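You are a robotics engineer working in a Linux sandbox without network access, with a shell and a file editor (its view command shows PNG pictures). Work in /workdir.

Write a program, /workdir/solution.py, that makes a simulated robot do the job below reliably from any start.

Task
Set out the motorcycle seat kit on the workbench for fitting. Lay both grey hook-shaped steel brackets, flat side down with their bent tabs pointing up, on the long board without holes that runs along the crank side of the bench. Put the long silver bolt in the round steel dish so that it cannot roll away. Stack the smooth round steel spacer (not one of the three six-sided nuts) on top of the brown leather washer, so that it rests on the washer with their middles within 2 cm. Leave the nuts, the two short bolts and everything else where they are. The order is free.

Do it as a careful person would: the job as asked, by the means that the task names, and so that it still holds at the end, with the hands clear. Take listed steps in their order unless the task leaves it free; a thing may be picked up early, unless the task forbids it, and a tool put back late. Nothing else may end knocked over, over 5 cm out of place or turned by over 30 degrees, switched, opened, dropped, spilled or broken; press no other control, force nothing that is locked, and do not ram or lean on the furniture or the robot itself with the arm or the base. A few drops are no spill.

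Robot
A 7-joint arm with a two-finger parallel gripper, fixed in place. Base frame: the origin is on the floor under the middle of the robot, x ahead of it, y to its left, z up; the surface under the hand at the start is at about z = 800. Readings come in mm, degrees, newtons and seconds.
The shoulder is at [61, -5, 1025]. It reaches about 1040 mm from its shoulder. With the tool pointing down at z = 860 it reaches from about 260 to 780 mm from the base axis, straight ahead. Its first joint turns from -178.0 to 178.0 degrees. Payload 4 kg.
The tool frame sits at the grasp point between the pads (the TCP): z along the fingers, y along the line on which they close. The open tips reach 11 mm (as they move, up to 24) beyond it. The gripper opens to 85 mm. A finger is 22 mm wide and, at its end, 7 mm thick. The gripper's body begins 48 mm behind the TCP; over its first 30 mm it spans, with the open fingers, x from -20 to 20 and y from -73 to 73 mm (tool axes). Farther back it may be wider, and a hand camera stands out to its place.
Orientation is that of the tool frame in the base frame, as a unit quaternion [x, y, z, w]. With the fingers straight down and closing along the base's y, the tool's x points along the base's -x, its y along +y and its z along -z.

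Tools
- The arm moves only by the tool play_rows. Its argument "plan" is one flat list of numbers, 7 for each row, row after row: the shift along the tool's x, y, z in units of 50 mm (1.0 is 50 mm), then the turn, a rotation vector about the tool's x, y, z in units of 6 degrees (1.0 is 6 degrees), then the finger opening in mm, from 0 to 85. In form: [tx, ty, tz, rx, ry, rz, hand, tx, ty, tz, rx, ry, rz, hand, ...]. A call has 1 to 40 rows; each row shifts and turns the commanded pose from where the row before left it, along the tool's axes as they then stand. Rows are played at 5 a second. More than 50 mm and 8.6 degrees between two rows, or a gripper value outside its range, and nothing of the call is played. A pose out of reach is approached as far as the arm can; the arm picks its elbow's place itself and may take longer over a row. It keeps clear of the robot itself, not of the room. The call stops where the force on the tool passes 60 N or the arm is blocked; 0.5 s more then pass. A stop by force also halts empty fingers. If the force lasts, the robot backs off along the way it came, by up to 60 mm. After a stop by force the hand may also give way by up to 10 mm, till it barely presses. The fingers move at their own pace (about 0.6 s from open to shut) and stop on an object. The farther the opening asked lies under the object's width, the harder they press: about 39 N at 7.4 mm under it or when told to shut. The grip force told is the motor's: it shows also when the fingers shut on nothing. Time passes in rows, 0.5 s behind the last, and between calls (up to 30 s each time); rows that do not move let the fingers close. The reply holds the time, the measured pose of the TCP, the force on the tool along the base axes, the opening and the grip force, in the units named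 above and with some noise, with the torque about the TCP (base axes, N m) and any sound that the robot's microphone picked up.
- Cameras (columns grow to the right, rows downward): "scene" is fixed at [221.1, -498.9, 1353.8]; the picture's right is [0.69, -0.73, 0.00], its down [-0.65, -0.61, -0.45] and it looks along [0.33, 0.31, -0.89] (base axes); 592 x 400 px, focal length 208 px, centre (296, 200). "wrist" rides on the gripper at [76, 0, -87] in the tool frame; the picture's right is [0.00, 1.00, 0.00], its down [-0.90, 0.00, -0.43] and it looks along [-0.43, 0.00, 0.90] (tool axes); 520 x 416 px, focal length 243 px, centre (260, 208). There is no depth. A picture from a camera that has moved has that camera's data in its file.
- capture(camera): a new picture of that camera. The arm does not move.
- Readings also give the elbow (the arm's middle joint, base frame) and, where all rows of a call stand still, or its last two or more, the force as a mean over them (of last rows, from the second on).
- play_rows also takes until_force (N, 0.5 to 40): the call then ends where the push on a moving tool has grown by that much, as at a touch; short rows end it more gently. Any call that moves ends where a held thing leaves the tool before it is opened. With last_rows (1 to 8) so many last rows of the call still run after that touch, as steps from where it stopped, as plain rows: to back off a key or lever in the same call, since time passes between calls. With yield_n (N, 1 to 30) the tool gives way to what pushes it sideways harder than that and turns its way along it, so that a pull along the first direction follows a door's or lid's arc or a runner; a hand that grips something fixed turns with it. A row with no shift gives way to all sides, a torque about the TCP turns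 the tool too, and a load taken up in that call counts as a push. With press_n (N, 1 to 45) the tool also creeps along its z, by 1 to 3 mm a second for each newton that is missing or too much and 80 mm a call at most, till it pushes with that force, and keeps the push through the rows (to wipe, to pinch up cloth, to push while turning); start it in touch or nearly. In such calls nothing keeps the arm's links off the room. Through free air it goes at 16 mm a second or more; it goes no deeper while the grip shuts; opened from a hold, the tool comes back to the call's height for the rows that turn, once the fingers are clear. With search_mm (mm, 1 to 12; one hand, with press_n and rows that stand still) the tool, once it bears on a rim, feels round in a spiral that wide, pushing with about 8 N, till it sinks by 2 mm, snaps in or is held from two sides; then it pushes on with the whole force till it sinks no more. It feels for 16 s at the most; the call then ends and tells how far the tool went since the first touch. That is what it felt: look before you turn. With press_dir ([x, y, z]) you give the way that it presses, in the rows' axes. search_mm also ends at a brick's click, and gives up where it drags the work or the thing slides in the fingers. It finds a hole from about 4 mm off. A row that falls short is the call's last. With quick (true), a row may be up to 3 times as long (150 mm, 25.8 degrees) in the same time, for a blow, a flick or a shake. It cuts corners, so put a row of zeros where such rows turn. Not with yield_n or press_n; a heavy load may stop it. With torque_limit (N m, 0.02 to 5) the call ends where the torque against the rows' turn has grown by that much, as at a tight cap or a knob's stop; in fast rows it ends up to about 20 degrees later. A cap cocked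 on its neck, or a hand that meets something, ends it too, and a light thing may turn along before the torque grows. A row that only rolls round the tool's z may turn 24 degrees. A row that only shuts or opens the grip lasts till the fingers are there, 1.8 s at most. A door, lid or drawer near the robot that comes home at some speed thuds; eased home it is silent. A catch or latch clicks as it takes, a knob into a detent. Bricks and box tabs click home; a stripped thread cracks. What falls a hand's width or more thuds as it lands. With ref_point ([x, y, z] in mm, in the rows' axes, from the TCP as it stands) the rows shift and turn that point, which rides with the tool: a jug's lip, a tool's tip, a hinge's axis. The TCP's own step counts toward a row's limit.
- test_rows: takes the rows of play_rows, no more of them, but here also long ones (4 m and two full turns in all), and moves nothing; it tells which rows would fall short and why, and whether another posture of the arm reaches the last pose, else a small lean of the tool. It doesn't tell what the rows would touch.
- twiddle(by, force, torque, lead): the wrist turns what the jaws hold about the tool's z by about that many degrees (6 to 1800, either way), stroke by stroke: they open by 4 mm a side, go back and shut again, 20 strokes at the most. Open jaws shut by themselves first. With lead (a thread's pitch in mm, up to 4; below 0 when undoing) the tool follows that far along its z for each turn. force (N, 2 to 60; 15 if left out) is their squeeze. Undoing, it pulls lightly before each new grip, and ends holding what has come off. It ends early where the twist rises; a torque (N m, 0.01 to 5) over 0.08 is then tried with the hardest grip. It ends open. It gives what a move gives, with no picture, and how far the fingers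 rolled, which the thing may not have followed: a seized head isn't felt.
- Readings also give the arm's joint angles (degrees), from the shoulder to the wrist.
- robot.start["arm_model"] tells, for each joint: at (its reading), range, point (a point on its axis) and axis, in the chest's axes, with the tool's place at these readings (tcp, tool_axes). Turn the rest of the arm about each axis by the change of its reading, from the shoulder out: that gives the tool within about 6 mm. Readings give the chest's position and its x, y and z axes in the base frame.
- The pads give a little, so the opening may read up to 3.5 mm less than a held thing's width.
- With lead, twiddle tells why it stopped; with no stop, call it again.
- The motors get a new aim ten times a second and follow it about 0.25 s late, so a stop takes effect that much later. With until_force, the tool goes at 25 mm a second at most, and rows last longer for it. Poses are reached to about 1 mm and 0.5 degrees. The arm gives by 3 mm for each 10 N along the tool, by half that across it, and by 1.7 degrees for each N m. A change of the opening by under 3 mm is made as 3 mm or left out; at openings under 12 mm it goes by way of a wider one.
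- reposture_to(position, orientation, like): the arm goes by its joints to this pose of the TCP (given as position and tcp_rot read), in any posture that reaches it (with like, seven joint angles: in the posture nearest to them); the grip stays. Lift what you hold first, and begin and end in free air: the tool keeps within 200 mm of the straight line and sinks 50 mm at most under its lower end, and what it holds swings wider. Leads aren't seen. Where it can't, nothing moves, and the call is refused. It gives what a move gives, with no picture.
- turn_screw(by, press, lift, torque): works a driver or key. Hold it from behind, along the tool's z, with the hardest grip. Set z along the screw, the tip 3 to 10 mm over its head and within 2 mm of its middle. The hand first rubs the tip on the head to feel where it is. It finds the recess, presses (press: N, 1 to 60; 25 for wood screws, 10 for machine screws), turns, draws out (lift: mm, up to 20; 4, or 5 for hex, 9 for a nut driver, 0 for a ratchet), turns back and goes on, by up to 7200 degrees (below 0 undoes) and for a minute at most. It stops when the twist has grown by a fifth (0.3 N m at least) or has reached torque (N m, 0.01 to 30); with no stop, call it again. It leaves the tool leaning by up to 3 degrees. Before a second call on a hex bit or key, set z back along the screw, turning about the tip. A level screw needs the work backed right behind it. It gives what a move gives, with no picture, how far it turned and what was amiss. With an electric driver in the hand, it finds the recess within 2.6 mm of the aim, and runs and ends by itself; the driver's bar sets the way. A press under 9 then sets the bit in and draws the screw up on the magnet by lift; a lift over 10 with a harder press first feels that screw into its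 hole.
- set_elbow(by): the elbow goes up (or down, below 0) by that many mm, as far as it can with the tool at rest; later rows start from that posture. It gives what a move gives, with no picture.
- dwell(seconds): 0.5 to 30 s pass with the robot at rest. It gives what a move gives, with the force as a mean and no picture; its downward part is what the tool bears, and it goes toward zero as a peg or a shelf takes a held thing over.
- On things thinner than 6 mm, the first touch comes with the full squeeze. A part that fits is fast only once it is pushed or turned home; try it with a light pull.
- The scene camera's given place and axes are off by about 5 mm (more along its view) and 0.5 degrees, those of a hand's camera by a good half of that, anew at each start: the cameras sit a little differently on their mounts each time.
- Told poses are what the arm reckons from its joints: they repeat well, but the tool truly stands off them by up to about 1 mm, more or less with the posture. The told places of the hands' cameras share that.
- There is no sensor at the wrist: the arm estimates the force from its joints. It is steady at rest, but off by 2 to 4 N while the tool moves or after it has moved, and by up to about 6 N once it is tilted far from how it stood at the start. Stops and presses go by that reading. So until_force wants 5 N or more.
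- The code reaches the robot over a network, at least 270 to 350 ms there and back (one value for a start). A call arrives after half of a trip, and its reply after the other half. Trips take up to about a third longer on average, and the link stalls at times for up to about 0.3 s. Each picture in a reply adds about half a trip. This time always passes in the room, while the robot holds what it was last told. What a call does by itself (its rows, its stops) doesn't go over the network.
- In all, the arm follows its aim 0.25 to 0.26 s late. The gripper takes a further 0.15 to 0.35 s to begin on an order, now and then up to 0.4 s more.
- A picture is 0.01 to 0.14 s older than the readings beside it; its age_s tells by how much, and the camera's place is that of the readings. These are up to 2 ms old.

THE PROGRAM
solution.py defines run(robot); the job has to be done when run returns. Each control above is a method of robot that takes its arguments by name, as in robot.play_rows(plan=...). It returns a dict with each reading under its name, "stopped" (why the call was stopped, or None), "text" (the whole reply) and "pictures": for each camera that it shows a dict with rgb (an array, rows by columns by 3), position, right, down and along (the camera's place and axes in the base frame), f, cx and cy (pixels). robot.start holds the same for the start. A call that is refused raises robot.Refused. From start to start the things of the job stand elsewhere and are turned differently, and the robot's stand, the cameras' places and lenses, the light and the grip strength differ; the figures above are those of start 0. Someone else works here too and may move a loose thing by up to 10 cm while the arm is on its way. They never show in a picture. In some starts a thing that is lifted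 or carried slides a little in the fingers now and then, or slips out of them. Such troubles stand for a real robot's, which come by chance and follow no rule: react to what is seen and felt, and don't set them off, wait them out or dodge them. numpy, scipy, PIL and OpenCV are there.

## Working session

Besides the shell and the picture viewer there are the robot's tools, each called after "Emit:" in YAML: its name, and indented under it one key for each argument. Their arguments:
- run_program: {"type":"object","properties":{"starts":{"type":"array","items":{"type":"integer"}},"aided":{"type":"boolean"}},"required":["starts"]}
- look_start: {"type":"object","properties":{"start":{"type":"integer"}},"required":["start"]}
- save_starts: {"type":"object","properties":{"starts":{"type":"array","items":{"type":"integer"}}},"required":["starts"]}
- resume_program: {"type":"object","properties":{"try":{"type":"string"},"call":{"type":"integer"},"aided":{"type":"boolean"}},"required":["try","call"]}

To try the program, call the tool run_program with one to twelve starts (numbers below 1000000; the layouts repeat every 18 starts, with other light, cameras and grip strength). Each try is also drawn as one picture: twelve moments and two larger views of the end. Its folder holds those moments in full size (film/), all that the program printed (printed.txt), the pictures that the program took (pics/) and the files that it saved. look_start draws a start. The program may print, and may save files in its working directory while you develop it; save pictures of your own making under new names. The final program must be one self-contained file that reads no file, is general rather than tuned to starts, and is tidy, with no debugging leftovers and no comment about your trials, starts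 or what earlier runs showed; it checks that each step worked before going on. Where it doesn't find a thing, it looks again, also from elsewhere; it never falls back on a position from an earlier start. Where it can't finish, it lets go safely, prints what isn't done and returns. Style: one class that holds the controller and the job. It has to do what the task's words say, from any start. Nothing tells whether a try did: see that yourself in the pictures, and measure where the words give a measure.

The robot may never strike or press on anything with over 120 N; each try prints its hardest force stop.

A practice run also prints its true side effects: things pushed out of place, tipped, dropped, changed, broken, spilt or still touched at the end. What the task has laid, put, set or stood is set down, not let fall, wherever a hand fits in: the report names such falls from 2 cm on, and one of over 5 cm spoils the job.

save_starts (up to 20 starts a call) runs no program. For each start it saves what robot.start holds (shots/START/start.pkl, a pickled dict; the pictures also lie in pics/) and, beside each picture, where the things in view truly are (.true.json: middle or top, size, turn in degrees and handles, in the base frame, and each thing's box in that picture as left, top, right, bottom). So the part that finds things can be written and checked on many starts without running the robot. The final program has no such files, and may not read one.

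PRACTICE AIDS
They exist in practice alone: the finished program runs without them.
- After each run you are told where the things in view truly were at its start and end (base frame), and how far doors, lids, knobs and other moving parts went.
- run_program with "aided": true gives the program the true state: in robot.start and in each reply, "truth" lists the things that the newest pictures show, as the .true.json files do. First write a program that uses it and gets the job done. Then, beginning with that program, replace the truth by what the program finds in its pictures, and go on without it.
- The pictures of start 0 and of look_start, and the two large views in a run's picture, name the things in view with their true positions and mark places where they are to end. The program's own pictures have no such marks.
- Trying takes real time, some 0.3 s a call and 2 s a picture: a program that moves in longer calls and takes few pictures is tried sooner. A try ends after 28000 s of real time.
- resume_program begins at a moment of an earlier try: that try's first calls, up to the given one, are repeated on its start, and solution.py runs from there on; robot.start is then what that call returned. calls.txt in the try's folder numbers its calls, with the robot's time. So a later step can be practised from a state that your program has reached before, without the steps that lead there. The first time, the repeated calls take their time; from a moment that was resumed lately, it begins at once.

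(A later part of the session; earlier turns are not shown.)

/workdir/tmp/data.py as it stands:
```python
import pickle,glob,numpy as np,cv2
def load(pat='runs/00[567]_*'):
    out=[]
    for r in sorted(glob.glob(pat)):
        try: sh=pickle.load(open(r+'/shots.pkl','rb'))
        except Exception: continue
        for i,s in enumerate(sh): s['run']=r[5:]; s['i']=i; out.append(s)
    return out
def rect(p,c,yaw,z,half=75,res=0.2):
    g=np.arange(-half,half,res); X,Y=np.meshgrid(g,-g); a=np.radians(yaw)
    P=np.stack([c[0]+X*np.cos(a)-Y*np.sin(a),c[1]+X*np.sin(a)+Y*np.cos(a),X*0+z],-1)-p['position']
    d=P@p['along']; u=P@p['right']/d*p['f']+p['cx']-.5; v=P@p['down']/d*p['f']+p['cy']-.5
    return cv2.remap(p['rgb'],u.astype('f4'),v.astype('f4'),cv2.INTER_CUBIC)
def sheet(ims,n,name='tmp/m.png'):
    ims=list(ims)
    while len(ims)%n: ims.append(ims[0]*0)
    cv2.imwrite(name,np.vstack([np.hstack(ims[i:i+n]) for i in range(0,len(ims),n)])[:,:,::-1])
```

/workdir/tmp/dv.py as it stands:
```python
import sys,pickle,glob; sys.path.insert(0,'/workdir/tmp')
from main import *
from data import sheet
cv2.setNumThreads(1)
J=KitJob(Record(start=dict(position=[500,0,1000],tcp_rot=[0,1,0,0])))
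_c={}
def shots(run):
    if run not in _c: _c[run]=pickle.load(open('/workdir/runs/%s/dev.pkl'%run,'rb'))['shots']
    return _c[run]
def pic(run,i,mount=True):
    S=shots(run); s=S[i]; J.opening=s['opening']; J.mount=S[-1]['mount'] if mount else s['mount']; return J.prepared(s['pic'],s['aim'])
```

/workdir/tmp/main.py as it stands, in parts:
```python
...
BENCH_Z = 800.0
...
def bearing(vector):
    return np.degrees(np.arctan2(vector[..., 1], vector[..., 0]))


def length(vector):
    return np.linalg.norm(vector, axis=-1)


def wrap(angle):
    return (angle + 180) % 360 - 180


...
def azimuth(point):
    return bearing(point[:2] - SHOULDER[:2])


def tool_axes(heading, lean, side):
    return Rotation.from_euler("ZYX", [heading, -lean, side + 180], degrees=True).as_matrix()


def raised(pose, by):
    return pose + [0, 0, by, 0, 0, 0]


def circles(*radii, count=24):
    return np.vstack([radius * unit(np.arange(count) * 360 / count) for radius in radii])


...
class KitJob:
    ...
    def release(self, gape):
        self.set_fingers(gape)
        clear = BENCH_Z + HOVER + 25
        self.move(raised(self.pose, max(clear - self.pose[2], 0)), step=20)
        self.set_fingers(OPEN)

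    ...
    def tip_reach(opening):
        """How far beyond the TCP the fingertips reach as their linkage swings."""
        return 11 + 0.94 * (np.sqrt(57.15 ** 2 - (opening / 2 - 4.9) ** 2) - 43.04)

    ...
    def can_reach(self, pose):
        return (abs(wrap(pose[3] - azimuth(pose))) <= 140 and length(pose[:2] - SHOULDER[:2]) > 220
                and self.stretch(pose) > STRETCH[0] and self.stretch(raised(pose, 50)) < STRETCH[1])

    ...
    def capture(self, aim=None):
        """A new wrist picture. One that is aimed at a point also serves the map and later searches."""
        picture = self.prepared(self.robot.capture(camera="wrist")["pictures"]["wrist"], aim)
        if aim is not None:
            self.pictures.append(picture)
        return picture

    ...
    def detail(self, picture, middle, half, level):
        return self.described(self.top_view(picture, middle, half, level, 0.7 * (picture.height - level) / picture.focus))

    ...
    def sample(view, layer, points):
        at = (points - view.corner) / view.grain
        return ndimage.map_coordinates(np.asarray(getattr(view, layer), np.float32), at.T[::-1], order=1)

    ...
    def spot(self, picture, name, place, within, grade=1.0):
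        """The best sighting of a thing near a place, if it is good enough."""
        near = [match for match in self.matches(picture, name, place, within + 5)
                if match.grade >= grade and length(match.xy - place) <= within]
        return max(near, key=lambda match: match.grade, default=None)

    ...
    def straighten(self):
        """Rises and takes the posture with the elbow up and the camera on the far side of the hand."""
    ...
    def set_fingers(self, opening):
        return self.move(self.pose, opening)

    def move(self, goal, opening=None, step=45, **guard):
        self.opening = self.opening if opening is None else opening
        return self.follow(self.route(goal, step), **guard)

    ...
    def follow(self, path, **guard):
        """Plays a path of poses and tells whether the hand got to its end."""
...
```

View /workdir/tmp/m.png

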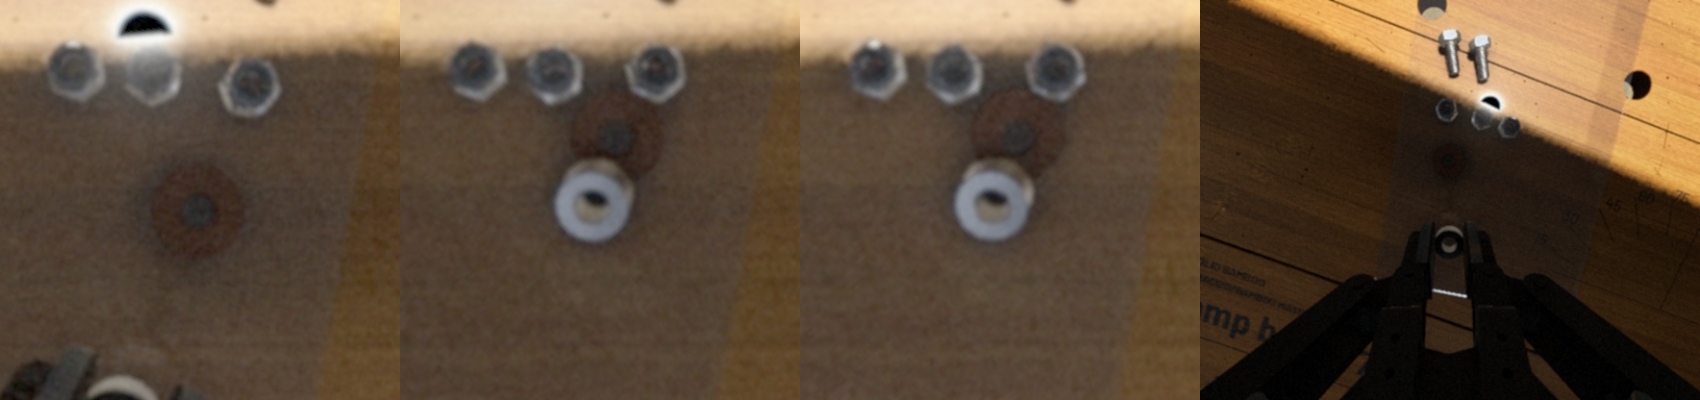

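```bash
cd /workdir; cat > solution.py <<'E'
import numpy as np, cv2
def run(robot):
    s=robot.start; print(s['text'][:600])
    o=robot.capture(camera='wrist')
    for t in o['truth']:
        if t['name'] in('leather washer','steel spacer','zip bag'): print(t)
    cv2.imwrite('v.png',cv2.resize(np.asarray(o['pictures']['wrist']['rgb'],np.uint8)[150:330,170:350,::-1],None,fx=4,fy=4,interpolation=cv2.INTER_CUBIC))
E
```

```text
(no output)
```

Emit:
resume_program:
  try: "010_start25"
  call: 104
  aided: true

```text
start 25: the program ran to its end; ended at 233 s after 1 calls; force stops 0; side effects: spacer is still touched; picture: runs/011_start25/film.png
truly, at the start (base frame, mm): right seat bracket middle [425.0, -440.0, 816.0], turned 100.0 degrees; bench front strip top [896.0, -60.0, 800.0], turned 180.0 degrees; left seat bracket middle [637.0, -432.0, 816.0], turned 180.0 degrees; long bolt middle [636.0, -484.0, 806.0], turned -78.0 degrees; steel parts dish middle [400.0, -640.0, 821.0], turned 180.0 degrees; steel spacer middle [358.0, -542.0, 805.0], turned -50.0 degrees; leather washer middle [669.0, -503.0, 803.0], turned 180.0 degrees
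truly, at the end (base frame, mm): right seat bracket middle [419.0, -87.0, 816.0], turned -163.0 degrees; bench front strip top [896.0, -60.0, 800.0], turned 180.0 degrees; left seat bracket middle [624.0, -90.0, 816.0], turned -76.0 degrees; long bolt middle [393.0, -626.0, 819.0], turned -74.0 degrees; steel parts dish middle [400.0, -640.0, 821.0], turned 180.0 degrees; steel spacer middle [668.0, -502.0, 812.0], turned -44.0 degrees; leather washer middle [669.0, -503.0, 803.0], turned -180.0 degrees; lock nut middle [682.0, -535.0, 805.0], turned -172.0 degrees; lock nut middle [657.0, -538.0, 805.0], turned -142.0 degrees; lock nut middle [637.0, -539.0, 805.0], turned -160.0 degrees; zip bag middle [637.0, -536.0, 800.0], its own corners [[691.0, -399.0, 801.0], [540.0, -425.0, 801.0], [582.0, -669.0, 801.0], [733.0, -643.0, 801.0]], 100% lying open; short bolt middle [671.0, -573.0, 806.0], turned -149.0 degrees; short bolt middle [691.0, -569.0, 806.0], turned -150.0 degrees; vice jaw middle [633.0, -326.0, 789.0], slid to 0.0 (shut -2.0, open 65.0); bench dog middle [549.0, -762.0, 796.0], turned -179.0 degrees; bench dog middle [338.0, -759.0, 796.0], turned -177.0 degrees
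truly, parts that move: right vice crank turns from -144 (shut) to 4680 (open) degrees: -0 at the start, -0 to -0 on the way, 0 at the end; vice jaw slides from -2 (shut) to 65 (open) mm: -0 at the start, -0 to -0 on the way, 0 at the end; left vice crank turns from -144 (shut) to 4680 (open) degrees: 0 at the start, 0 to 0 on the way, 0 at the end
time: 232.4
position: [666.1, -498.9, 835.5]
tcp_rot: [0.809, -0.561, 0.144, 0.099]
force: [-0.1, 1.7, 0.5]
torque: [-0.17, -0.02, 0.12]
width: 17.6
grip_force: 33.7
joint angles: [-31.4, 66.9, 14.7, 35.2, -2.7, 61.7, -33.3]
elbow: [387.8, -207.0, 1187.9]
joints allow a turn about the tool's z of: [150.0, -220.0]
chest position: [-0.1, 0.1, 1024.9]
chest axes: [[1.0, 0.0, 0.0], [0.0, 1.0, 0.0], [0.0, 0.0, 1.0]]
{'name': 'steel spacer', 'centre': [668.0, -502.0, 812.0], 'size': [18.0, 18.0, 11.0], 'yaw': -44.0, 'tilt': 0, 'foot_top_z': [806.0, 817.0]}
{'name': 'leather washer', 'centre': [669.0, -503.0, 803.0], 'size': [24.0, 24.0, 4.0], 'yaw': -180.0, 'tilt': 0, 'foot_top_z': [801.0, 805.0]}
{'name': 'zip bag', 'centre': [637.0, -536.0, 800.0], 'corners': [[582.0, -669.0, 801.0], [733.0, -643.0, 801.0], [691.0, -399.0, 801.0], [540.0, -425.0, 801.0]], 'top_z': 802.0, 'own_corners': [[691.0, -399.0, 801.0], [540.0, -425.0, 801.0], [582.0, -669.0, 801.0], [733.0, -643.0, 801.0]], 'lies_open': 1.0}
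```

Emit:
resume_program:
  try: "010_start25"
  call: 105
  aided: true

```text
start 25: the program ran to its end; ended at 234 s after 1 calls; force stops 0; side effects: none; picture: runs/012_start25/film.png
truly, at the start (base frame, mm): right seat bracket middle [425.0, -440.0, 816.0], turned 100.0 degrees; bench front strip top [896.0, -60.0, 800.0], turned 180.0 degrees; left seat bracket middle [637.0, -432.0, 816.0], turned 180.0 degrees; long bolt middle [636.0, -484.0, 806.0], turned -78.0 degrees; steel parts dish middle [400.0, -640.0, 821.0], turned 180.0 degrees; steel spacer middle [358.0, -542.0, 805.0], turned -50.0 degrees; leather washer middle [669.0, -503.0, 803.0], turned 180.0 degrees
truly, at the end (base frame, mm): right seat bracket middle [419.0, -87.0, 816.0], turned -163.0 degrees; bench front strip top [896.0, -60.0, 800.0], turned 180.0 degrees; left seat bracket middle [624.0, -90.0, 816.0], turned -76.0 degrees; long bolt middle [393.0, -626.0, 819.0], turned -74.0 degrees; steel parts dish middle [400.0, -640.0, 821.0], turned 180.0 degrees; steel spacer middle [668.0, -505.0, 808.0], turned -41.0 degrees; leather washer middle [674.0, -522.0, 803.0], turned -178.0 degrees; lock nut middle [657.0, -538.0, 805.0], turned -142.0 degrees; lock nut middle [683.0, -538.0, 805.0], turned -164.0 degrees; zip bag middle [637.0, -536.0, 800.0], its own corners [[690.0, -398.0, 801.0], [539.0, -425.0, 801.0], [582.0, -669.0, 801.0], [733.0, -642.0, 801.0]], 100% lying open; lock nut middle [637.0, -539.0, 805.0], turned -160.0 degrees; short bolt middle [671.0, -572.0, 806.0], turned -149.0 degrees; short bolt middle [691.0, -569.0, 806.0], turned -150.0 degrees; vice jaw middle [633.0, -326.0, 789.0], slid to 0.0 (shut -2.0,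 open 65.0); bench dog middle [549.0, -762.0, 796.0], turned -179.0 degrees; bench dog middle [338.0, -759.0, 796.0], turned -177.0 degrees
truly, parts that move: vice jaw slides from -2 (shut) to 65 (open) mm: 0 at the start, 0 to 0 on the way, 0 at the end
time: 233.8
position: [666.2, -499.0, 835.9]
tcp_rot: [0.809, -0.561, 0.144, 0.099]
force: [0.0, 1.7, 0.6]
mean force: [-0.07, 1.74, 0.59]
torque: [-0.18, -0.02, 0.11]
width: 31.2
grip_force: 0.1
joint angles: [-31.4, 66.9, 14.7, 35.2, -2.7, 61.7, -33.3]
elbow: [388.0, -206.8, 1187.9]
joints allow a turn about the tool's z of: [150.0, -220.0]
chest position: [-0.1, 0.1, 1024.9]
chest axes: [[1.0, 0.0, 0.0], [0.0, 1.0, 0.0], [0.0, 0.0, 1.0]]
{'name': 'steel spacer', 'centre': [668.0, -505.0, 808.0], 'size': [18.0, 18.0, 11.0], 'yaw': -41.0, 'tilt': 22, 'foot_top_z': [799.0, 818.0]}
{'name': 'leather washer', 'centre': [674.0, -522.0, 803.0], 'size': [24.0, 24.0, 4.0], 'yaw': -178.0, 'tilt': 2, 'foot_top_z': [800.0, 806.0]}
{'name': 'zip bag', 'centre': [637.0, -536.0, 800.0], 'corners': [[582.0, -669.0, 801.0], [733.0, -642.0, 801.0], [690.0, -398.0, 801.0], [539.0, -425.0, 801.0]], 'top_z': 802.0, 'own_corners': [[690.0, -398.0, 801.0], [539.0, -425.0, 801.0], [582.0, -669.0, 801.0], [733.0, -642.0, 801.0]], 'lies_open': 1.0}
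```

```bash
cd /workdir; cat > tmp/exp_tail.py <<'E'


def run(robot):
    j=KitJob(robot); rng=np.random.default_rng(SEED)
    T={}
    def see():
        for t in robot.capture(camera='wrist')['truth']: T[t['name']]=t
        return np.array(T['steel spacer']['centre']),np.array(T['leather washer']['centre']),T['steel spacer']['tilt']
    if j.state['width']<20:
        j.opening=0; j.move(raised(j.pose,-1)); j.release(31)
    s,w,tilt=see()
    def pose(xy,floor,head):
        axes=tool_axes(head,20,0); tr=j.tip_reach(18); tip=axes@[-5.5,0,tr]
        return np.r_[xy[:2]-tip[:2],BENCH_Z+floor+3.5+abs(axes[2])@[11,16,tr],head,20,0]
    for k in range(N):
        head=azimuth(w)+rng.uniform(-25,25)
        if s[2]<809.5 and length(s[:2]-w[:2])<35:
            b=bearing(w[:2]-s[:2]); head=min((b,b+180),key=lambda a:abs(wrap(a-azimuth(w))))
        stacked=s[2]>809.2 and tilt<4
        g=pose(s,5 if stacked else 1.5,head)
        j.move(raised(g,40),33); j.move(raised(g,8)); j.move(g,step=4); j.set_fingers(0)
        if not 14<j.state['width']<22: print('miss',j.state['width']); j.release(33); s,w,tilt=see(); continue
        h=HS[k%len(HS)] if stacked else 0
        off=rng.normal(0,1.2,2); l=pose(w+np.r_[off,0],5 if stacked else 6.5,head)
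        j.move(raised(j.pose,10)); j.move(raised(l,8))
        j.follow([raised(l,z) for z in np.r_[np.arange(6.5,h,-1.5),h,h,h]]); f=j.state['force'][2]
        if not j.state['width']>14: print('slip')
        j.set_fingers(31); j.move(raised(j.pose,45),step=20)
        s2,w2,tilt=see()
        print('h %.1f'%h,'ok ' if stacked else 'new','f %.1f'%f,'off',off.round(1),'dw',(w2-w).round(),'s-w',(s2-w2).round(),'tilt',tilt)
        s,w=s2,w2
E
mk(){ (cat tmp/main.py; echo "SEED=$1; N=$2; HS=$3"; cat tmp/exp_tail.py) > solution.py; }; mk 1 30 "[1.5,0.5,0,-0.7,-1.5,-3]"; tail -3 runs/010_start2[01]/calls.txt
```

```text
tail: option used in invalid context -- 3
```

Emit:
resume_program:
  try: "010_start25"
  call: 104
  aided: true

```text
start 25: the program ran to its end; ended at 661 s after 305 calls; force stops 0; side effects: washer was pushed out of place; picture: runs/013_start25/film.png
truly, at the start (base frame, mm): right seat bracket middle [425.0, -440.0, 816.0], turned 100.0 degrees; bench front strip top [896.0, -60.0, 800.0], turned 180.0 degrees; left seat bracket middle [637.0, -432.0, 816.0], turned 180.0 degrees; long bolt middle [636.0, -484.0, 806.0], turned -78.0 degrees; steel parts dish middle [400.0, -640.0, 821.0], turned 180.0 degrees; steel spacer middle [358.0, -542.0, 805.0], turned -50.0 degrees; leather washer middle [669.0, -503.0, 803.0], turned 180.0 degrees
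truly, at the end (base frame, mm): right seat bracket middle [419.0, -87.0, 816.0], turned -163.0 degrees; bench front strip top [896.0, -60.0, 800.0], turned 180.0 degrees; left seat bracket middle [624.0, -90.0, 816.0], turned -76.0 degrees; long bolt middle [393.0, -626.0, 819.0], turned -74.0 degrees; steel parts dish middle [400.0, -640.0, 821.0], turned 180.0 degrees; steel spacer middle [646.0, -469.0, 810.0], turned -116.0 degrees; leather washer middle [645.0, -470.0, 803.0], turned -131.0 degrees; zip bag middle [636.0, -533.0, 802.0], its own corners [[692.0, -398.0, 800.0], [542.0, -422.0, 812.0], [581.0, -666.0, 800.0], [732.0, -640.0, 802.0]], 100% lying open; lock nut middle [657.0, -535.0, 805.0], turned -142.0 degrees; lock nut middle [642.0, -537.0, 805.0], turned -170.0 degrees; lock nut middle [681.0, -532.0, 805.0], turned -173.0 degrees; short bolt middle [671.0, -569.0, 806.0], turned -152.0 degrees; short bolt middle [690.0, -566.0, 806.0], turned -151.0 degrees; vice jaw middle [633.0, -326.0, 789.0], slid to 0.0 (shut -2.0, open 65.0); bench dog middle [549.0, -762.0, 796.0], turned -179.0 degrees; bench dog middle [338.0, -759.0, 796.0], turned -177.0 degrees
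truly, parts that move: vice jaw slides from -2 (shut) to 65 (open) mm: 0 at the start, 0 to 0 on the way, 0 at the end
h 1.5 ok  f 1.7 off [1.  0.4] dw [-1.  1.  0.] s-w [2. 0. 7.] tilt 0
h 0.5 ok  f 0.5 off [1.1 0.5] dw [0. 1. 0.] s-w [1. 0. 7.] tilt 1
h 0.0 ok  f 1.2 off [0.7 0.4] dw [1. 3. 0.] s-w [ 0. -2.  7.] tilt 0
h -0.7 ok  f 3.4 off [0.  0.7] dw [1. 1. 0.] s-w [-1.  0.  7.] tilt 1
h -1.5 ok  f 1.7 off [-0.2 -0.6] dw [0. 1. 0.] s-w [ 1. -2.  7.] tilt 1
h -3.0 ok  f 3.7 off [ 0.  -0.4] dw [0. 0. 0.] s-w [-1.  0.  7.] tilt 2
h 1.5 ok  f 1.5 off [-0.3  0. ] dw [1. 2. 0.] s-w [-1. -2.  8.] tilt 2
h 0.5 ok  f 1.8 off [1.6 1.2] dw [ 2. -2.  0.] s-w [0. 3. 7.] tilt 1
h 0.0 ok  f 2.0 off [-2.3 -0.2] dw [-31.  -5.   0.] s-w [28.  5.  3.] tilt 0
h 0.0 new f 1.6 off [0.3 0.3] dw [1. 0. 0.] s-w [0. 1. 7.] tilt 0
h -1.5 ok  f 2.3 off [-1.3 -0.5] dw [1. 0. 0.] s-w [-2. -1.  7.] tilt 2
h -3.0 ok  f 4.7 off [0.8 0.8] dw [ 0.  1. -1.] s-w [1. 0. 8.] tilt 1
h 1.5 ok  f 0.5 off [-2.   0.2] dw [0. 1. 1.] s-w [-1. -2.  8.] tilt 3
h 0.5 ok  f 0.3 off [-1.5 -0.8] dw [0. 0. 0.] s-w [0. 0. 8.] tilt 3
h 0.0 ok  f -0.2 off [-1.1 -0.1] dw [-15. -19.   1.] s-w [ 7. 34.  2.] tilt 0
h 0.0 new f 0.3 off [ 0.  -0.6] dw [ 1. -1. -1.] s-w [-1. -1.  7.] tilt 0
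h -1.5 ok  f 2.9 off [1.1 0.4] dw [-1.  1.  0.] s-w [ 2. -1.  8.] tilt 1
h -3.0 ok  f 4.6 off [ 0.9 -0.6] dw [ 3. -2.  0.] s-w [ 0. -1.  7.] tilt 0
h 1.5 ok  f -1.0 off [-1.3  1.1] dw [0. 0. 0.] s-w [-1.  1.  7.] tilt 0
h 0.5 ok  f 1.4 off [-1.5 -0.4] dw [0. 0. 0.] s-w [-1.  0.  7.] tilt 0
h 0.0 ok  f 0.4 off [ 0.3 -1.2] dw [ 1. -1.  0.] s-w [-1.  0.  7.] tilt 0
h -0.7 ok  f 2.4 off [ 0.2 -0.6] dw [1. 0. 0.] s-w [0. 0. 7.] tilt 1
h -1.5 ok  f 3.3 off [ 0.9 -2. ] dw [0. 1. 0.] s-w [ 1. -3.  7.] tilt 1
h -3.0 ok  f 0.7 off [ 1.5 -0.4] dw [0. 0. 0.] s-w [ 2. -1.  4.] tilt 4
h 0.0 new f 0.2 off [0.9 0.3] dw [11. 49.  1.] s-w [-11. -48.   2.] tilt 3
h 0.0 new f 1.9 off [-0.4 -1.8] dw [ 1. -1. -1.] s-w [-1.  0.  7.] tilt 0
h 0.0 ok  f -0.7 off [-0.5  0.9] dw [-1.  1.  0.] s-w [1. 0. 7.] tilt 1
h -0.7 ok  f 1.6 off [-2.  -1.4] dw [1. 0. 0.] s-w [-3. -1.  7.] tilt 1
h -1.5 ok  f 2.3 off [ 0.8 -0.8] dw [-1.  0.  0.] s-w [ 2. -1.  7.] tilt 0
h -3.0 ok  f 4.6 off [0.5 0.6] dw [0. 0. 0.] s-w [1. 1. 7.] tilt 0
```

```bash
cd /workdir; cat > tmp/exp_tail.py <<'E'


def run(robot):
    import json
    j=KitJob(robot); T={t['name']:t for t in robot.start['truth']}
    rng=np.random.default_rng(SEED+int(abs(T['leather washer']['centre'][0])))
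    def see():
        for t in robot.capture(camera='wrist')['truth']: T[t['name']]=t
        return now()
    now=lambda:(np.array(T['steel spacer']['centre']),np.array(T['leather washer']['centre']),T['steel spacer']['tilt'])
    def pose(xy,floor,head,lean):
        axes=tool_axes(head,lean,0); tr=j.tip_reach(18); tip=axes@[-5.5*min(lean/20,1),0,tr]
        return np.r_[xy[:2]-tip[:2],BENCH_Z+floor+3.5+abs(axes[2])@[11,16,tr],head,lean,0]
    j.straighten(); s,w,tilt=now(); out=open('exp.jsonl','w')
    for k in range(N):
        head=azimuth(s)+rng.uniform(-15,15); head2=azimuth(w)+rng.uniform(-15,15)
        if s[2]<809.5 and length(s[:2]-w[:2])<35:
            b=bearing(w[:2]-s[:2]); head=min((b,b+180),key=lambda a:abs(wrap(a-azimuth(w))))
        stacked=s[2]>809.2 and tilt<5 and length(s[:2]-w[:2])<8
        f0=5 if stacked else (0 if k==0 else 1)
        leans=[l for l in range(0,46,5) if j.can_reach(pose(s,f0,head,l)) and j.can_reach(pose(w,5,head2,l))]
        if not leans or tilt>45: print('give up',k,tilt); break
        lean=leans[0]; g=pose(s,f0,head,lean)
        j.move(raised(g,70 if k==0 else 40),33); j.follow([raised(g,z) for z in (25,12,6,2,0)]); j.set_fingers(0)
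        if not 14<j.state['width']<22: j.release(33); s,w,tilt=see(); continue
        j.move(raised(j.pose,15 if stacked else 45)); s1,w1,t1=see()
        if j.state['width']<14: j.release(33); s,w,tilt=see(); continue
        h=float(rng.choice(HS)); off=rng.normal(0,OFF,2); l=pose(w1+np.r_[off,0],5,head2,lean)
        if not stacked: j.move(raised(l,45))
        j.move(raised(l,12),step=20)
        j.follow([raised(l,z) for z in np.r_[np.arange(9,h,-1.5),h,h,h]]); f=j.state['force'][2]; wd=j.state['width']
        s2,w2,t2=see()
        j.set_fingers(31); j.move(raised(j.pose,45),step=20)
        s3,w3,t3=see()
        r=dict(k=k,h=h,stacked=bool(stacked),f=f,wd=wd,lean=lean,head=head2,off=off.tolist(),s=[x.tolist() for x in(s,s1,s2,s3)],w=[x.tolist() for x in(w,w1,w2,w3)],t=[tilt,t1,t2,t3],yaws=[T['steel spacer']['yaw'],T['leather washer']['yaw']],wt=T['leather washer']['tilt'])
        print(json.dumps(r),file=out,flush=True)
        s,w,tilt=s3,w3,t3
E
cat > tmp/mk.sh <<'E'
cd /workdir; (cat tmp/main.py; echo "SEED=$1; N=$2; HS=$3; OFF=$4"; cat tmp/exp_tail.py) > solution.py
E
sh tmp/mk.sh 1 45 "[3,1.5,0.3,-1,-2.5]" 1.2
cat > tmp/exs.py <<'E'
import sys,glob,json,numpy as np,collections
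C=collections.defaultdict(lambda:[0,0])
for f in sorted(sum([glob.glob('/workdir/runs/%s_*/exp.jsonl'%a) for a in sys.argv[1:]],[])):
    n=0
    for l in open(f):
        r=json.loads(l); w=np.array(r['w']); s=np.array(r['s']); d=np.linalg.norm(np.diff(w,axis=0)[:,:2],axis=1); n+=1
        if r['wd']<14: continue
        rel=s[3]-w[3]; bad=d[1:].max()>5 or np.hypot(*rel[:2])>7 or rel[2]<6 or r['t'][3]>6
        key=r.get('mode',r['h']); C[key][0]+=1; C[key][1]+=bad
        if bad or d[0]>5: print(f.split('/')[-2],r['k'],key,'h',r['h'],r['stacked'],'f',r['f'],'dw',d.round().tolist(),'rel',(s[2]-w[2]).tolist(),rel.tolist(),'t',r['t'],'wz',w[:,2].tolist())
    print(f.split('/')[-2],n)
for k in sorted(C): print(k,C[k])
E
```

```text
(no output)
```

Emit:
run_program:
  starts: [19,21,22,26]
  aided: true

```text
start 19: the program ran to its end; ended at 309 s after 220 calls; force stops 0; side effects: washer was pushed out of place; picture: runs/014_start19/film.png
truly, at the start (base frame, mm): right seat bracket middle [421.0, -497.0, 816.0], turned 3.0 degrees; bench front strip top [896.0, -60.0, 800.0], turned 180.0 degrees; left seat bracket middle [637.0, -432.0, 816.0], turned 180.0 degrees; long bolt middle [636.0, -484.0, 806.0], turned -78.0 degrees; steel parts dish middle [400.0, -640.0, 821.0], turned 180.0 degrees; steel spacer middle [509.0, -539.0, 805.0], turned 75.0 degrees; leather washer middle [588.0, -541.0, 803.0], turned 143.0 degrees; bench dog middle [338.0, -759.0, 796.0], turned -177.0 degrees
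truly, at the end (base frame, mm): right seat bracket middle [421.0, -497.0, 816.0], turned 3.0 degrees; bench front strip top [896.0, -60.0, 800.0], turned 180.0 degrees; left seat bracket middle [637.0, -432.0, 816.0], turned -180.0 degrees; long bolt middle [637.0, -485.0, 805.0], turned -77.0 degrees; steel parts dish middle [400.0, -640.0, 821.0], turned 180.0 degrees; steel spacer middle [620.0, -555.0, 806.0], turned 120.0 degrees; leather washer middle [591.0, -567.0, 803.0], turned 16.0 degrees; lock nut middle [638.0, -539.0, 805.0], turned -161.0 degrees; zip bag middle [638.0, -537.0, 801.0], its own corners [[694.0, -400.0, 800.0], [543.0, -425.0, 802.0], [582.0, -669.0, 801.0], [733.0, -645.0, 802.0]], 100% lying open; lock nut middle [658.0, -538.0, 805.0], turned -141.0 degrees; short bolt middle [672.0, -574.0, 806.0], turned -150.0 degrees; lock nut middle [683.0, -535.0, 805.0], turned -172.0 degrees; short bolt middle [692.0, -570.0, 806.0], turned -151.0 degrees; bench dog middle [549.0, -762.0, 796.0], turned -179.0 degrees; bench dog middle [727.0, -759.0, 796.0], turned 178.0 degrees; vice jaw middle [633.0, -326.0, 789.0], slid to 0.0 (shut -2.0, open 65.0)
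truly, parts that move: vice jaw slides from -2 (shut) to 65 (open) mm: 0 at the start, 0 to 0 on the way, 0 at the end
give up 20 0

start 21: the program ran to its end; ended at 648 s after 486 calls; force stops 0; side effects: washer was pushed out of place; picture: runs/014_start21/film.png
truly, at the start (base frame, mm): right seat bracket middle [694.0, -163.0, 816.0], turned -137.0 degrees; bench front strip top [310.0, 346.0, 800.0], turned -90.0 degrees; left seat bracket middle [681.0, 87.0, 816.0], turned -90.0 degrees; long bolt middle [734.0, 86.0, 806.0], turned 12.0 degrees; steel parts dish middle [862.0, -114.0, 821.0], turned 4.0 degrees; steel spacer middle [774.0, -259.0, 805.0], turned 99.0 degrees; leather washer middle [860.0, 80.0, 803.0], turned 116.0 degrees; right vice crank middle [253.0, -232.0, 739.0], turned to 0.0 degrees (shut -144.0, open 4680.0)
truly, at the end (base frame, mm): 
truly, parts that move: right vice crank turns from -144 (shut) to 4680 (open) degrees: 0 at the start, 0 to 0 on the way, 0 at the end; vice jaw slides from -2 (shut) to 65 (open) mm: 0 at the start, 0 to 0 on the way, 0 at the end

start 22: the program ran to its end; ended at 484 s after 352 calls; force stops 1, the hardest at 323 N; side effects: washer was pushed out of place; picture: runs/014_start22/film.png
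truly, at the start (base frame, mm): right seat bracket middle [705.0, -47.0, 816.0], turned -9.0 degrees; bench front strip top [310.0, 346.0, 800.0], turned -90.0 degrees; left seat bracket middle [681.0, 87.0, 816.0], turned -90.0 degrees; long bolt middle [734.0, 87.0, 806.0], turned 12.0 degrees; steel parts dish middle [877.0, -157.0, 821.0], turned 105.0 degrees; steel spacer middle [711.0, -214.0, 805.0], turned 124.0 degrees; leather washer middle [899.0, 71.0, 803.0], turned 178.0 degrees; left vice crank middle [253.0, 399.0, 739.0], turned to 0.0 degrees (shut -144.0, open 4680.0); vice jaw middle [576.0, 83.0, 789.0], slid to 0.0 (shut -2.0, open 65.0)
truly, at the end (base frame, mm): right seat bracket middle [705.0, -47.0, 816.0], turned -9.0 degrees; bench front strip top [310.0, 346.0, 800.0], turned -90.0 degrees; left seat bracket middle [681.0, 87.0, 816.0], turned -90.0 degrees; long bolt middle [734.0, 88.0, 806.0], turned 13.0 degrees; steel parts dish middle [877.0, -157.0, 821.0], turned 105.0 degrees; steel spacer middle [891.0, 259.0, 809.0], turned 160.0 degrees; leather washer middle [970.0, 130.0, 802.0], turned 52.0 degrees; short bolt middle [823.0, 124.0, 806.0], turned -62.0 degrees; short bolt middle [820.0, 142.0, 806.0], turned -53.0 degrees; lock nut middle [789.0, 89.0, 805.0], turned -70.0 degrees; lock nut middle [787.0, 109.0, 805.0], turned -52.0 degrees; zip bag middle [788.0, 89.0, 801.0], its own corners [[652.0, 144.0, 801.0], [676.0, -7.0, 801.0], [920.0, 34.0, 806.0], [897.0, 183.0, 805.0]], 100% lying open; lock nut middle [784.0, 133.0, 805.0], turned -82.0 degrees; bench dog middle [1009.0, 177.0, 796.0], turned -92.0 degrees; bench dog middle [1011.0, -1.0, 796.0], turned -89.0 degrees; vice jaw middle [576.0, 83.0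, 789.0], slid to 0.0 (shut -2.0, open 65.0)
truly, parts that move: left vice crank turns from -144 (shut) to 4680 (open) degrees: 0 at the start, 0 to 0 on the way, 0 at the end; vice jaw slides from -2 (shut) to 65 (open) mm: 0 at the start, 0 to 0 on the way, 0 at the end
give up 32 90

start 26: the program ran to its end; ended at 624 s after 440 calls; force stops 0; side effects: none; picture: runs/014_start26/film.png
truly, at the start (base frame, mm): right seat bracket middle [739.0, -171.0, 816.0], turned 170.0 degrees; bench front strip top [310.0, 346.0, 800.0], turned -90.0 degrees; left seat bracket middle [681.0, 87.0, 816.0], turned -90.0 degrees; long bolt middle [734.0, 86.0, 806.0], turned 12.0 degrees; steel parts dish middle [890.0, -150.0, 821.0], turned -90.0 degrees; steel spacer middle [673.0, -254.0, 805.0], turned -175.0 degrees; leather washer middle [841.0, 67.0, 803.0], turned 118.0 degrees; vice jaw middle [576.0, 83.0, 789.0], slid to 0.0 (shut -2.0, open 65.0); lock nut middle [785.0, 132.0, 805.0], turned -82.0 degrees; lock nut middle [788.0, 108.0, 805.0], turned -52.0 degrees; zip bag middle [786.0, 88.0, 800.0], its own corners [[650.0, 144.0, 800.0], [674.0, -7.0, 801.0], [918.0, 31.0, 801.0], [895.0, 182.0, 801.0]], 100% lying open; lock nut middle [789.0, 88.0, 805.0], turned -70.0 degrees; short bolt middle [819.0, 141.0, 806.0], turned -60.0 degrees; short bolt middle [822.0, 121.0, 806.0], turned -59.0 degrees
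truly, at the end (base frame, mm): right seat bracket middle [739.0, -171.0, 816.0], turned 170.0 degrees; left seat bracket middle [681.0, 87.0, 816.0], turned -90.0 degrees; long bolt middle [734.0, 87.0, 805.0], turned 12.0 degrees; steel parts dish middle [890.0, -150.0, 821.0], turned -90.0 degrees; steel spacer middle [954.0, 112.0, 805.0], turned -106.0 degrees; bench dog middle [1009.0, 177.0, 796.0], turned -92.0 degrees; bench dog middle [1011.0, -1.0, 796.0], turned -89.0 degrees; zip bag middle [786.0, 87.0, 804.0], its own corners [[650.0, 144.0, 801.0], [674.0, -7.0, 803.0], [914.0, 42.0, 820.0], [896.0, 177.0, 812.0]], 100% lying open; bench dog middle [1009.0, 379.0, 796.0], turned -90.0 degrees; bench dog middle [1009.0, -212.0, 796.0], turned -87.0 degrees; vice jaw middle [576.0, 83.0, 789.0], slid to 0.0 (shut -2.0, open 65.0); thirteen millimetre spanner middle [750.0, 512.0, 804.0], turned -4.0 degrees
truly, parts that move: vice jaw slides from -2 (shut) to 65 (open) mm: 0 at the start, 0 to 0 on the way, 0 at the end; right vice crank turns from -144 (shut) to 4680 (open) degrees: 0 at the start, 0 to 0 on the way, 0 at the end
```

```bash
cd /workdir; python3 tmp/exs.py 014
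```

```text
014_start19 4 3.0 h 3.0 True f -1.3 dw [1.0, 14.0, 4.0] rel [-7.0, 12.0, 11.0] [-11.0, 19.0, 5.0] t [2, 1, 1, 16] wz [803.0, 803.0, 803.0, 803.0]
014_start19 5 3.0 h 3.0 False f 0.4 dw [11.0, 0.0, 0.0] rel [1.0, -1.0, 13.0] [0.0, -2.0, 7.0] t [16, 16, 16, 1] wz [803.0, 803.0, 803.0, 803.0]
014_start19 19
014_start21 2 0.3 h 0.3 True f 0.7 dw [1.0, 1.0, 2.0] rel [-1.0, -3.0, 8.0] [-9.0, -8.0, 6.0] t [3, 3, 3, 8] wz [803.0, 805.0, 803.0, 804.0]
014_start21 3 0.3 h 0.3 False f 1.5 dw [19.0, 0.0, 1.0] rel [-2.0, -2.0, 10.0] [0.0, -2.0, 8.0] t [8, 20, 19, 1] wz [804.0, 804.0, 804.0, 803.0]
014_start21 14 3.0 h 3.0 True f 0.9 dw [6.0, 1.0, 1.0] rel [0.0, 2.0, 9.0] [0.0, 2.0, 7.0] t [2, 1, 1, 1] wz [803.0, 806.0, 804.0, 803.0]
014_start21 20 3.0 h 3.0 True f 0.3 dw [1.0, 0.0, 57.0] rel [-1.0, -2.0, 11.0] [-34.0, 40.0, 4.0] t [0, 0, 1, 1] wz [803.0, 803.0, 803.0, 802.0]
014_start21 41
014_start22 1 -2.5 h -2.5 True f 4.3 dw [0.0, 0.0, 6.0] rel [0.0, 0.0, 8.0] [0.0, 0.0, 7.0] t [0, 1, 1, 0] wz [803.0, 803.0, 802.0, 803.0]
014_start22 29 3.0 h 3.0 False f 1.4 dw [16.0, 0.0, 2.0] rel [-2.0, -2.0, 15.0] [-2.0, -1.0, 7.0] t [5, 2, 1, 0] wz [803.0, 804.0, 804.0, 803.0]
014_start22 31
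014_start26 2 0.3 h 0.3 True f 0.9 dw [4.0, 1.0, 8.0] rel [1.0, 0.0, 8.0] [3.0, -5.0, 8.0] t [1, 1, 1, 5] wz [803.0, 810.0, 803.0, 803.0]
014_start26 30 -1.0 h -1.0 True f 2.2 dw [0.0, 0.0, 2.0] rel [-1.0, -1.0, 8.0] [-9.0, -6.0, 7.0] t [1, 2, 2, 7] wz [802.0, 803.0, 802.0, 803.0]
014_start26 29
-2.5 [22, np.int64(1)]
-1.0 [31, np.int64(1)]
0.3 [23, np.int64(2)]
1.5 [17, 0]
3.0 [27, np.int64(2)]
```

```bash
cd /workdir; cat > tmp/t5.py <<'E'
import glob,json,numpy as np,collections
C=collections.defaultdict(list)
for f in sorted(glob.glob('/workdir/runs/014_*/exp.jsonl')):
    prev=None
    for l in open(f):
        r=json.loads(l); w=np.array(r['w']); s=np.array(r['s']); d=np.linalg.norm(np.diff(w,axis=0)[:,:2],axis=1)
        ds=np.linalg.norm(s[3,:2]-s[2,:2]); dy=abs((r['yaws'][1]-prev+180)%360-180) if prev is not None else 0; prev=r['yaws'][1]
        if r['wd']>14: C[r['h']].append([*d,ds,dy,r['f'],s[2,2]-w[2,2],r['t'][3]])
for h in sorted(C):
    a=np.array(C[h]); print(h,len(a),'mean',np.minimum(a,8).mean(0).round(2),'p90',np.percentile(a,90,axis=0).round(1))
E
python3 tmp/t5.py; tail -n 3 runs/014_start22/exp.jsonl; grep -n -i "stop" runs/014_start22/calls.txt | head; tail -n 2 runs/014_start26/exp.jsonl
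```

```text
-2.5 22 mean [0.34 0.36 0.86 0.66 2.86 3.35 7.95 1.45] p90 [ 1.   1.   1.4  1.  10.6  4.2  8.   3. ]
-1.0 31 mean [0.62 0.36 0.52 0.82 2.26 2.29 7.97 1.23] p90 [ 1.4  1.   1.4  1.4 13.   3.5  8.   2. ]
0.3 23 mean [0.85 0.38 0.67 0.78 2.7  1.34 7.96 1.43] p90 [ 2.7  1.   2.   1.3 33.8  2.6  9.   4.4]
1.5 17 mean [0.58 0.18 0.38 0.4  1.18 0.96 8.   0.65] p90 [ 1.4  1.   1.   1.2  3.6  1.7 10.   1.4]
3.0 27 mean [1.45 0.35 1.11 1.24 2.59 0.7  8.   0.81] p90 [ 3.5  0.   2.2  3.  43.   1.6 13.4  1.4]
{"k": 28, "h": -2.5, "stacked": true, "f": 3.1, "wd": 17.6, "lean": 30, "head": 1.7271716597025586, "off": [1.6577099448584784, 1.38177062020754], "s": [[890.0, 83.0, 810.0], [890.0, 83.0, 826.0], [893.0, 85.0, 810.0], [892.0, 85.0, 811.0]], "w": [[890.0, 83.0, 803.0], [890.0, 83.0, 803.0], [890.0, 83.0, 802.0], [890.0, 83.0, 803.0]], "t": [2, 2, 2, 5], "yaws": [119.0, 152.0], "wt": 5}
{"k": 29, "h": 3.0, "stacked": false, "f": 1.4, "wd": 17.6, "lean": 30, "head": 19.377179059277072, "off": [-1.113029213858264, -1.2662710304993894], "s": [[892.0, 85.0, 811.0], [891.0, 85.0, 857.0], [884.0, 97.0, 819.0], [885.0, 96.0, 810.0]], "w": [[890.0, 83.0, 803.0], [886.0, 99.0, 804.0], [886.0, 99.0, 804.0], [887.0, 97.0, 803.0]], "t": [5, 2, 1, 0], "yaws": [135.0, 100.0], "wt": 0}
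{"k": 30, "h": -1.0, "stacked": true, "f": 4.8, "wd": 17.2, "lean": 30, "head": 18.960718939256864, "off": [-1.249186291492159, 2.3057420924032397], "s": [[885.0, 96.0, 810.0], [884.0, 96.0, 826.0], [885.0, 100.0, 810.0], [885.0, 101.0, 811.0]], "w": [[887.0, 97.0, 803.0], [887.0, 98.0, 804.0], [887.0, 98.0, 802.0], [887.0, 98.0, 803.0]], "t": [0, 1, 1, 3], "yaws": [142.0, 103.0], "wt": 3}
{"k": 31, "h": 3.0, "stacked": false, "f": 1.3, "wd": 17.6, "lean": 20, "head": 2.2416065259082396, "off": [-0.5214234465808131, 1.1578743291253184], "s": [[834.0, 70.0, 810.0], [834.0, 70.0, 855.0], [844.0, 77.0, 817.0], [847.0, 78.0, 811.0]], "w": [[843.0, 76.0, 803.0], [844.0, 76.0, 803.0], [844.0, 76.0, 803.0], [844.0, 76.0, 802.0]], "t": [7, 7, 7, 0], "yaws": [12.0, 139.0], "wt": 0}
{"k": 32, "h": -1.0, "stacked": true, "f": 1.0, "wd": 17.6, "lean": 20, "head": 8.833098597361754, "off": [0.9209301283596004, 0.24877548766169233], "s": [[847.0, 78.0, 811.0], [846.0, 78.0, 826.0], [845.0, 77.0, 811.0], [846.0, 77.0, 811.0]], "w": [[844.0, 76.0, 802.0], [844.0, 77.0, 803.0], [844.0, 76.0, 802.0], [844.0, 77.0, 802.0]], "t": [0, 0, 0, 0], "yaws": [28.0, 139.0], "wt": 0}
```

View /workdir/runs/014_start26/film.png

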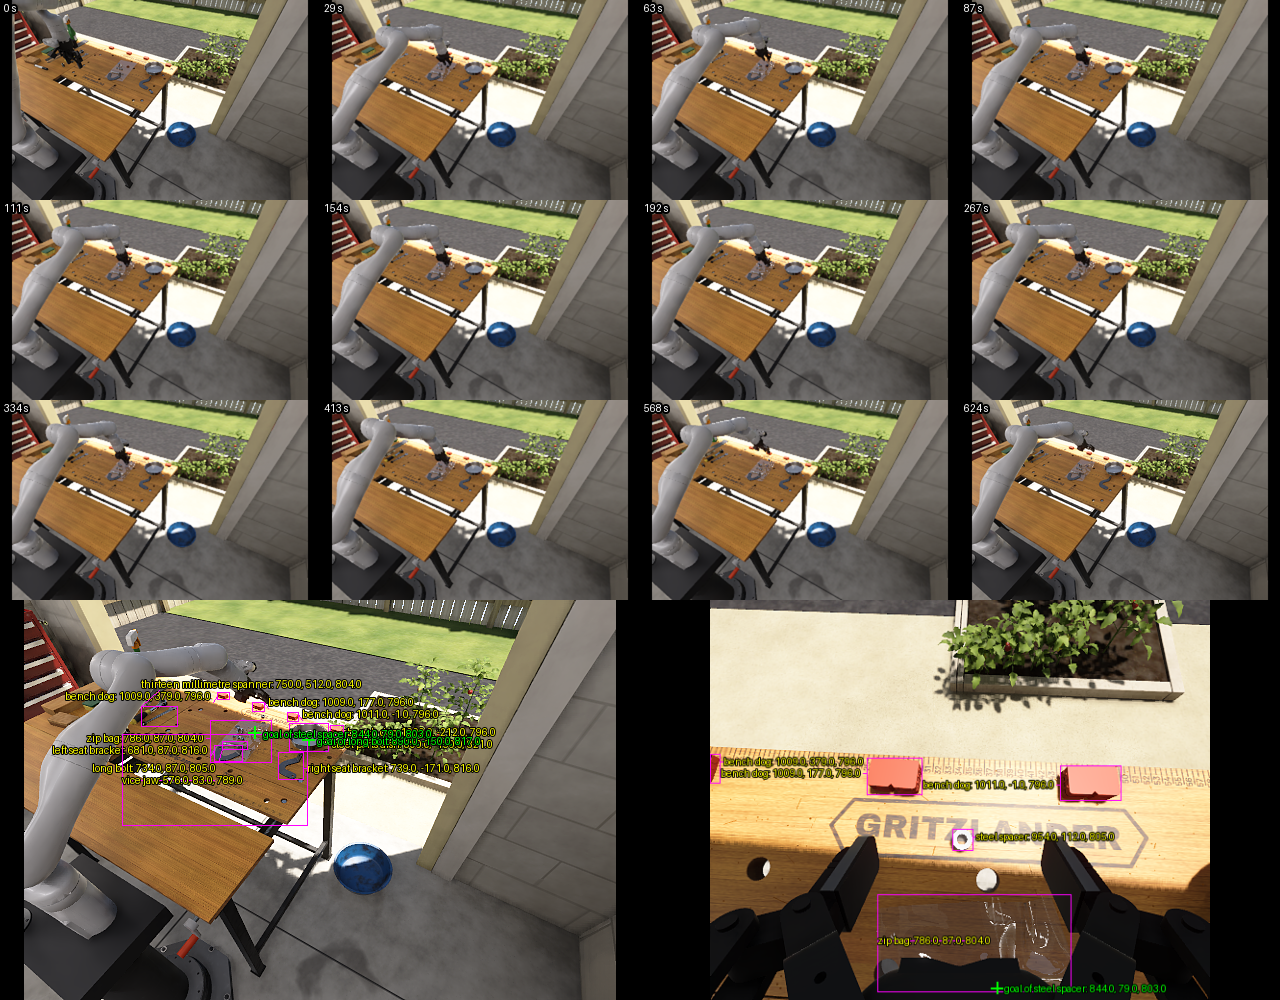

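```bash
cd /workdir; cat > tmp/t4.py <<'E'
import sys; sys.argv=sys.argv[:1]
import dv,re,glob; from ev2 import *
def f(JJ,p,w,p0,w0):
    m=JJ.spot(p,'spacer on washer',w,10)
    if not m: return None
    v=JJ.detail(p,m.xy,45,5)
    a=ndimage.uniform_filter1d(JJ.sample(v,'leather',m.xy+circles(21,count=48)),3,mode='wrap')
    v0=JJ.detail(p0,w0,30,5); face=np.median(JJ.sample(v0,'leather',w0+circles(8))); b0=np.percentile(JJ.sample(v0,'leather',w0+circles(21)),[50,90])
    return np.round([a.max(),np.median(a),face,*b0,face-a.max()],2)
np.set_printoptions(suppress=True,linewidth=200)
for d in sorted(glob.glob('runs/00[89]_*')+glob.glob('runs/010_*')):
    run=d[5:]; t=open(d+'/log.txt').read()
    a=re.findall(r'spot pic(\d+) washer \S+ \S+ 12 0.7 = <\[(\S+), (\S+)\]',t); b=re.findall(r'spot pic(\d+) spacer on washer',t)
    if a and b:
        i,x,y=a[0]; w=np.array([float(x),float(y)]); p0=dv.pic(run,int(i)); print(run,f(dv.J,dv.pic(run,int(b[0])),w,p0,w))
    dv._c.clear()
E
python3 tmp/t4.py
```

```text
008_start5 [ 0.03 -0.11  0.44 -0.19 -0.05  0.41]
008_start9 [0.22 0.1  0.53 0.11 0.19 0.31]
009_start18 [ 0.17 -0.02  0.49 -0.02  0.1   0.32]
009_start19 [0.16 0.   0.55 0.   0.14 0.39]
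009_start20 [0.65 0.31 0.69 0.21 0.26 0.03]
009_start21 [0.15 0.05 0.65 0.04 0.14 0.5 ]
009_start22 [0.18 0.14 0.44 0.1  0.19 0.26]
009_start24 [0.17 0.1  0.57 0.09 0.15 0.4 ]
009_start25 [0.28 0.17 0.62 0.23 0.31 0.34]
009_start26 [0.13 0.04 0.72 0.04 0.12 0.58]
009_start28 [0.49 0.35 0.9  0.25 0.33 0.41]
009_start29 [0.21 0.1  0.61 0.07 0.13 0.4 ]
009_start30 [-0.09 -0.37  0.43 -0.27 -0.11  0.52]
009_start31 [-0.02 -0.15  0.29 -0.16 -0.01  0.31]
010_start19 [ 0.16  0.01  0.54 -0.01  0.13  0.38]
010_start20 [0.32 0.24 0.69 0.21 0.28 0.37]
010_start21 [0.18 0.06 0.68 0.04 0.12 0.49]
010_start22 [0.17 0.11 0.44 0.09 0.19 0.27]
010_start25 [0.58 0.16 0.6  0.19 0.31 0.02]
010_start26 [0.13 0.04 0.69 0.03 0.1  0.55]
```

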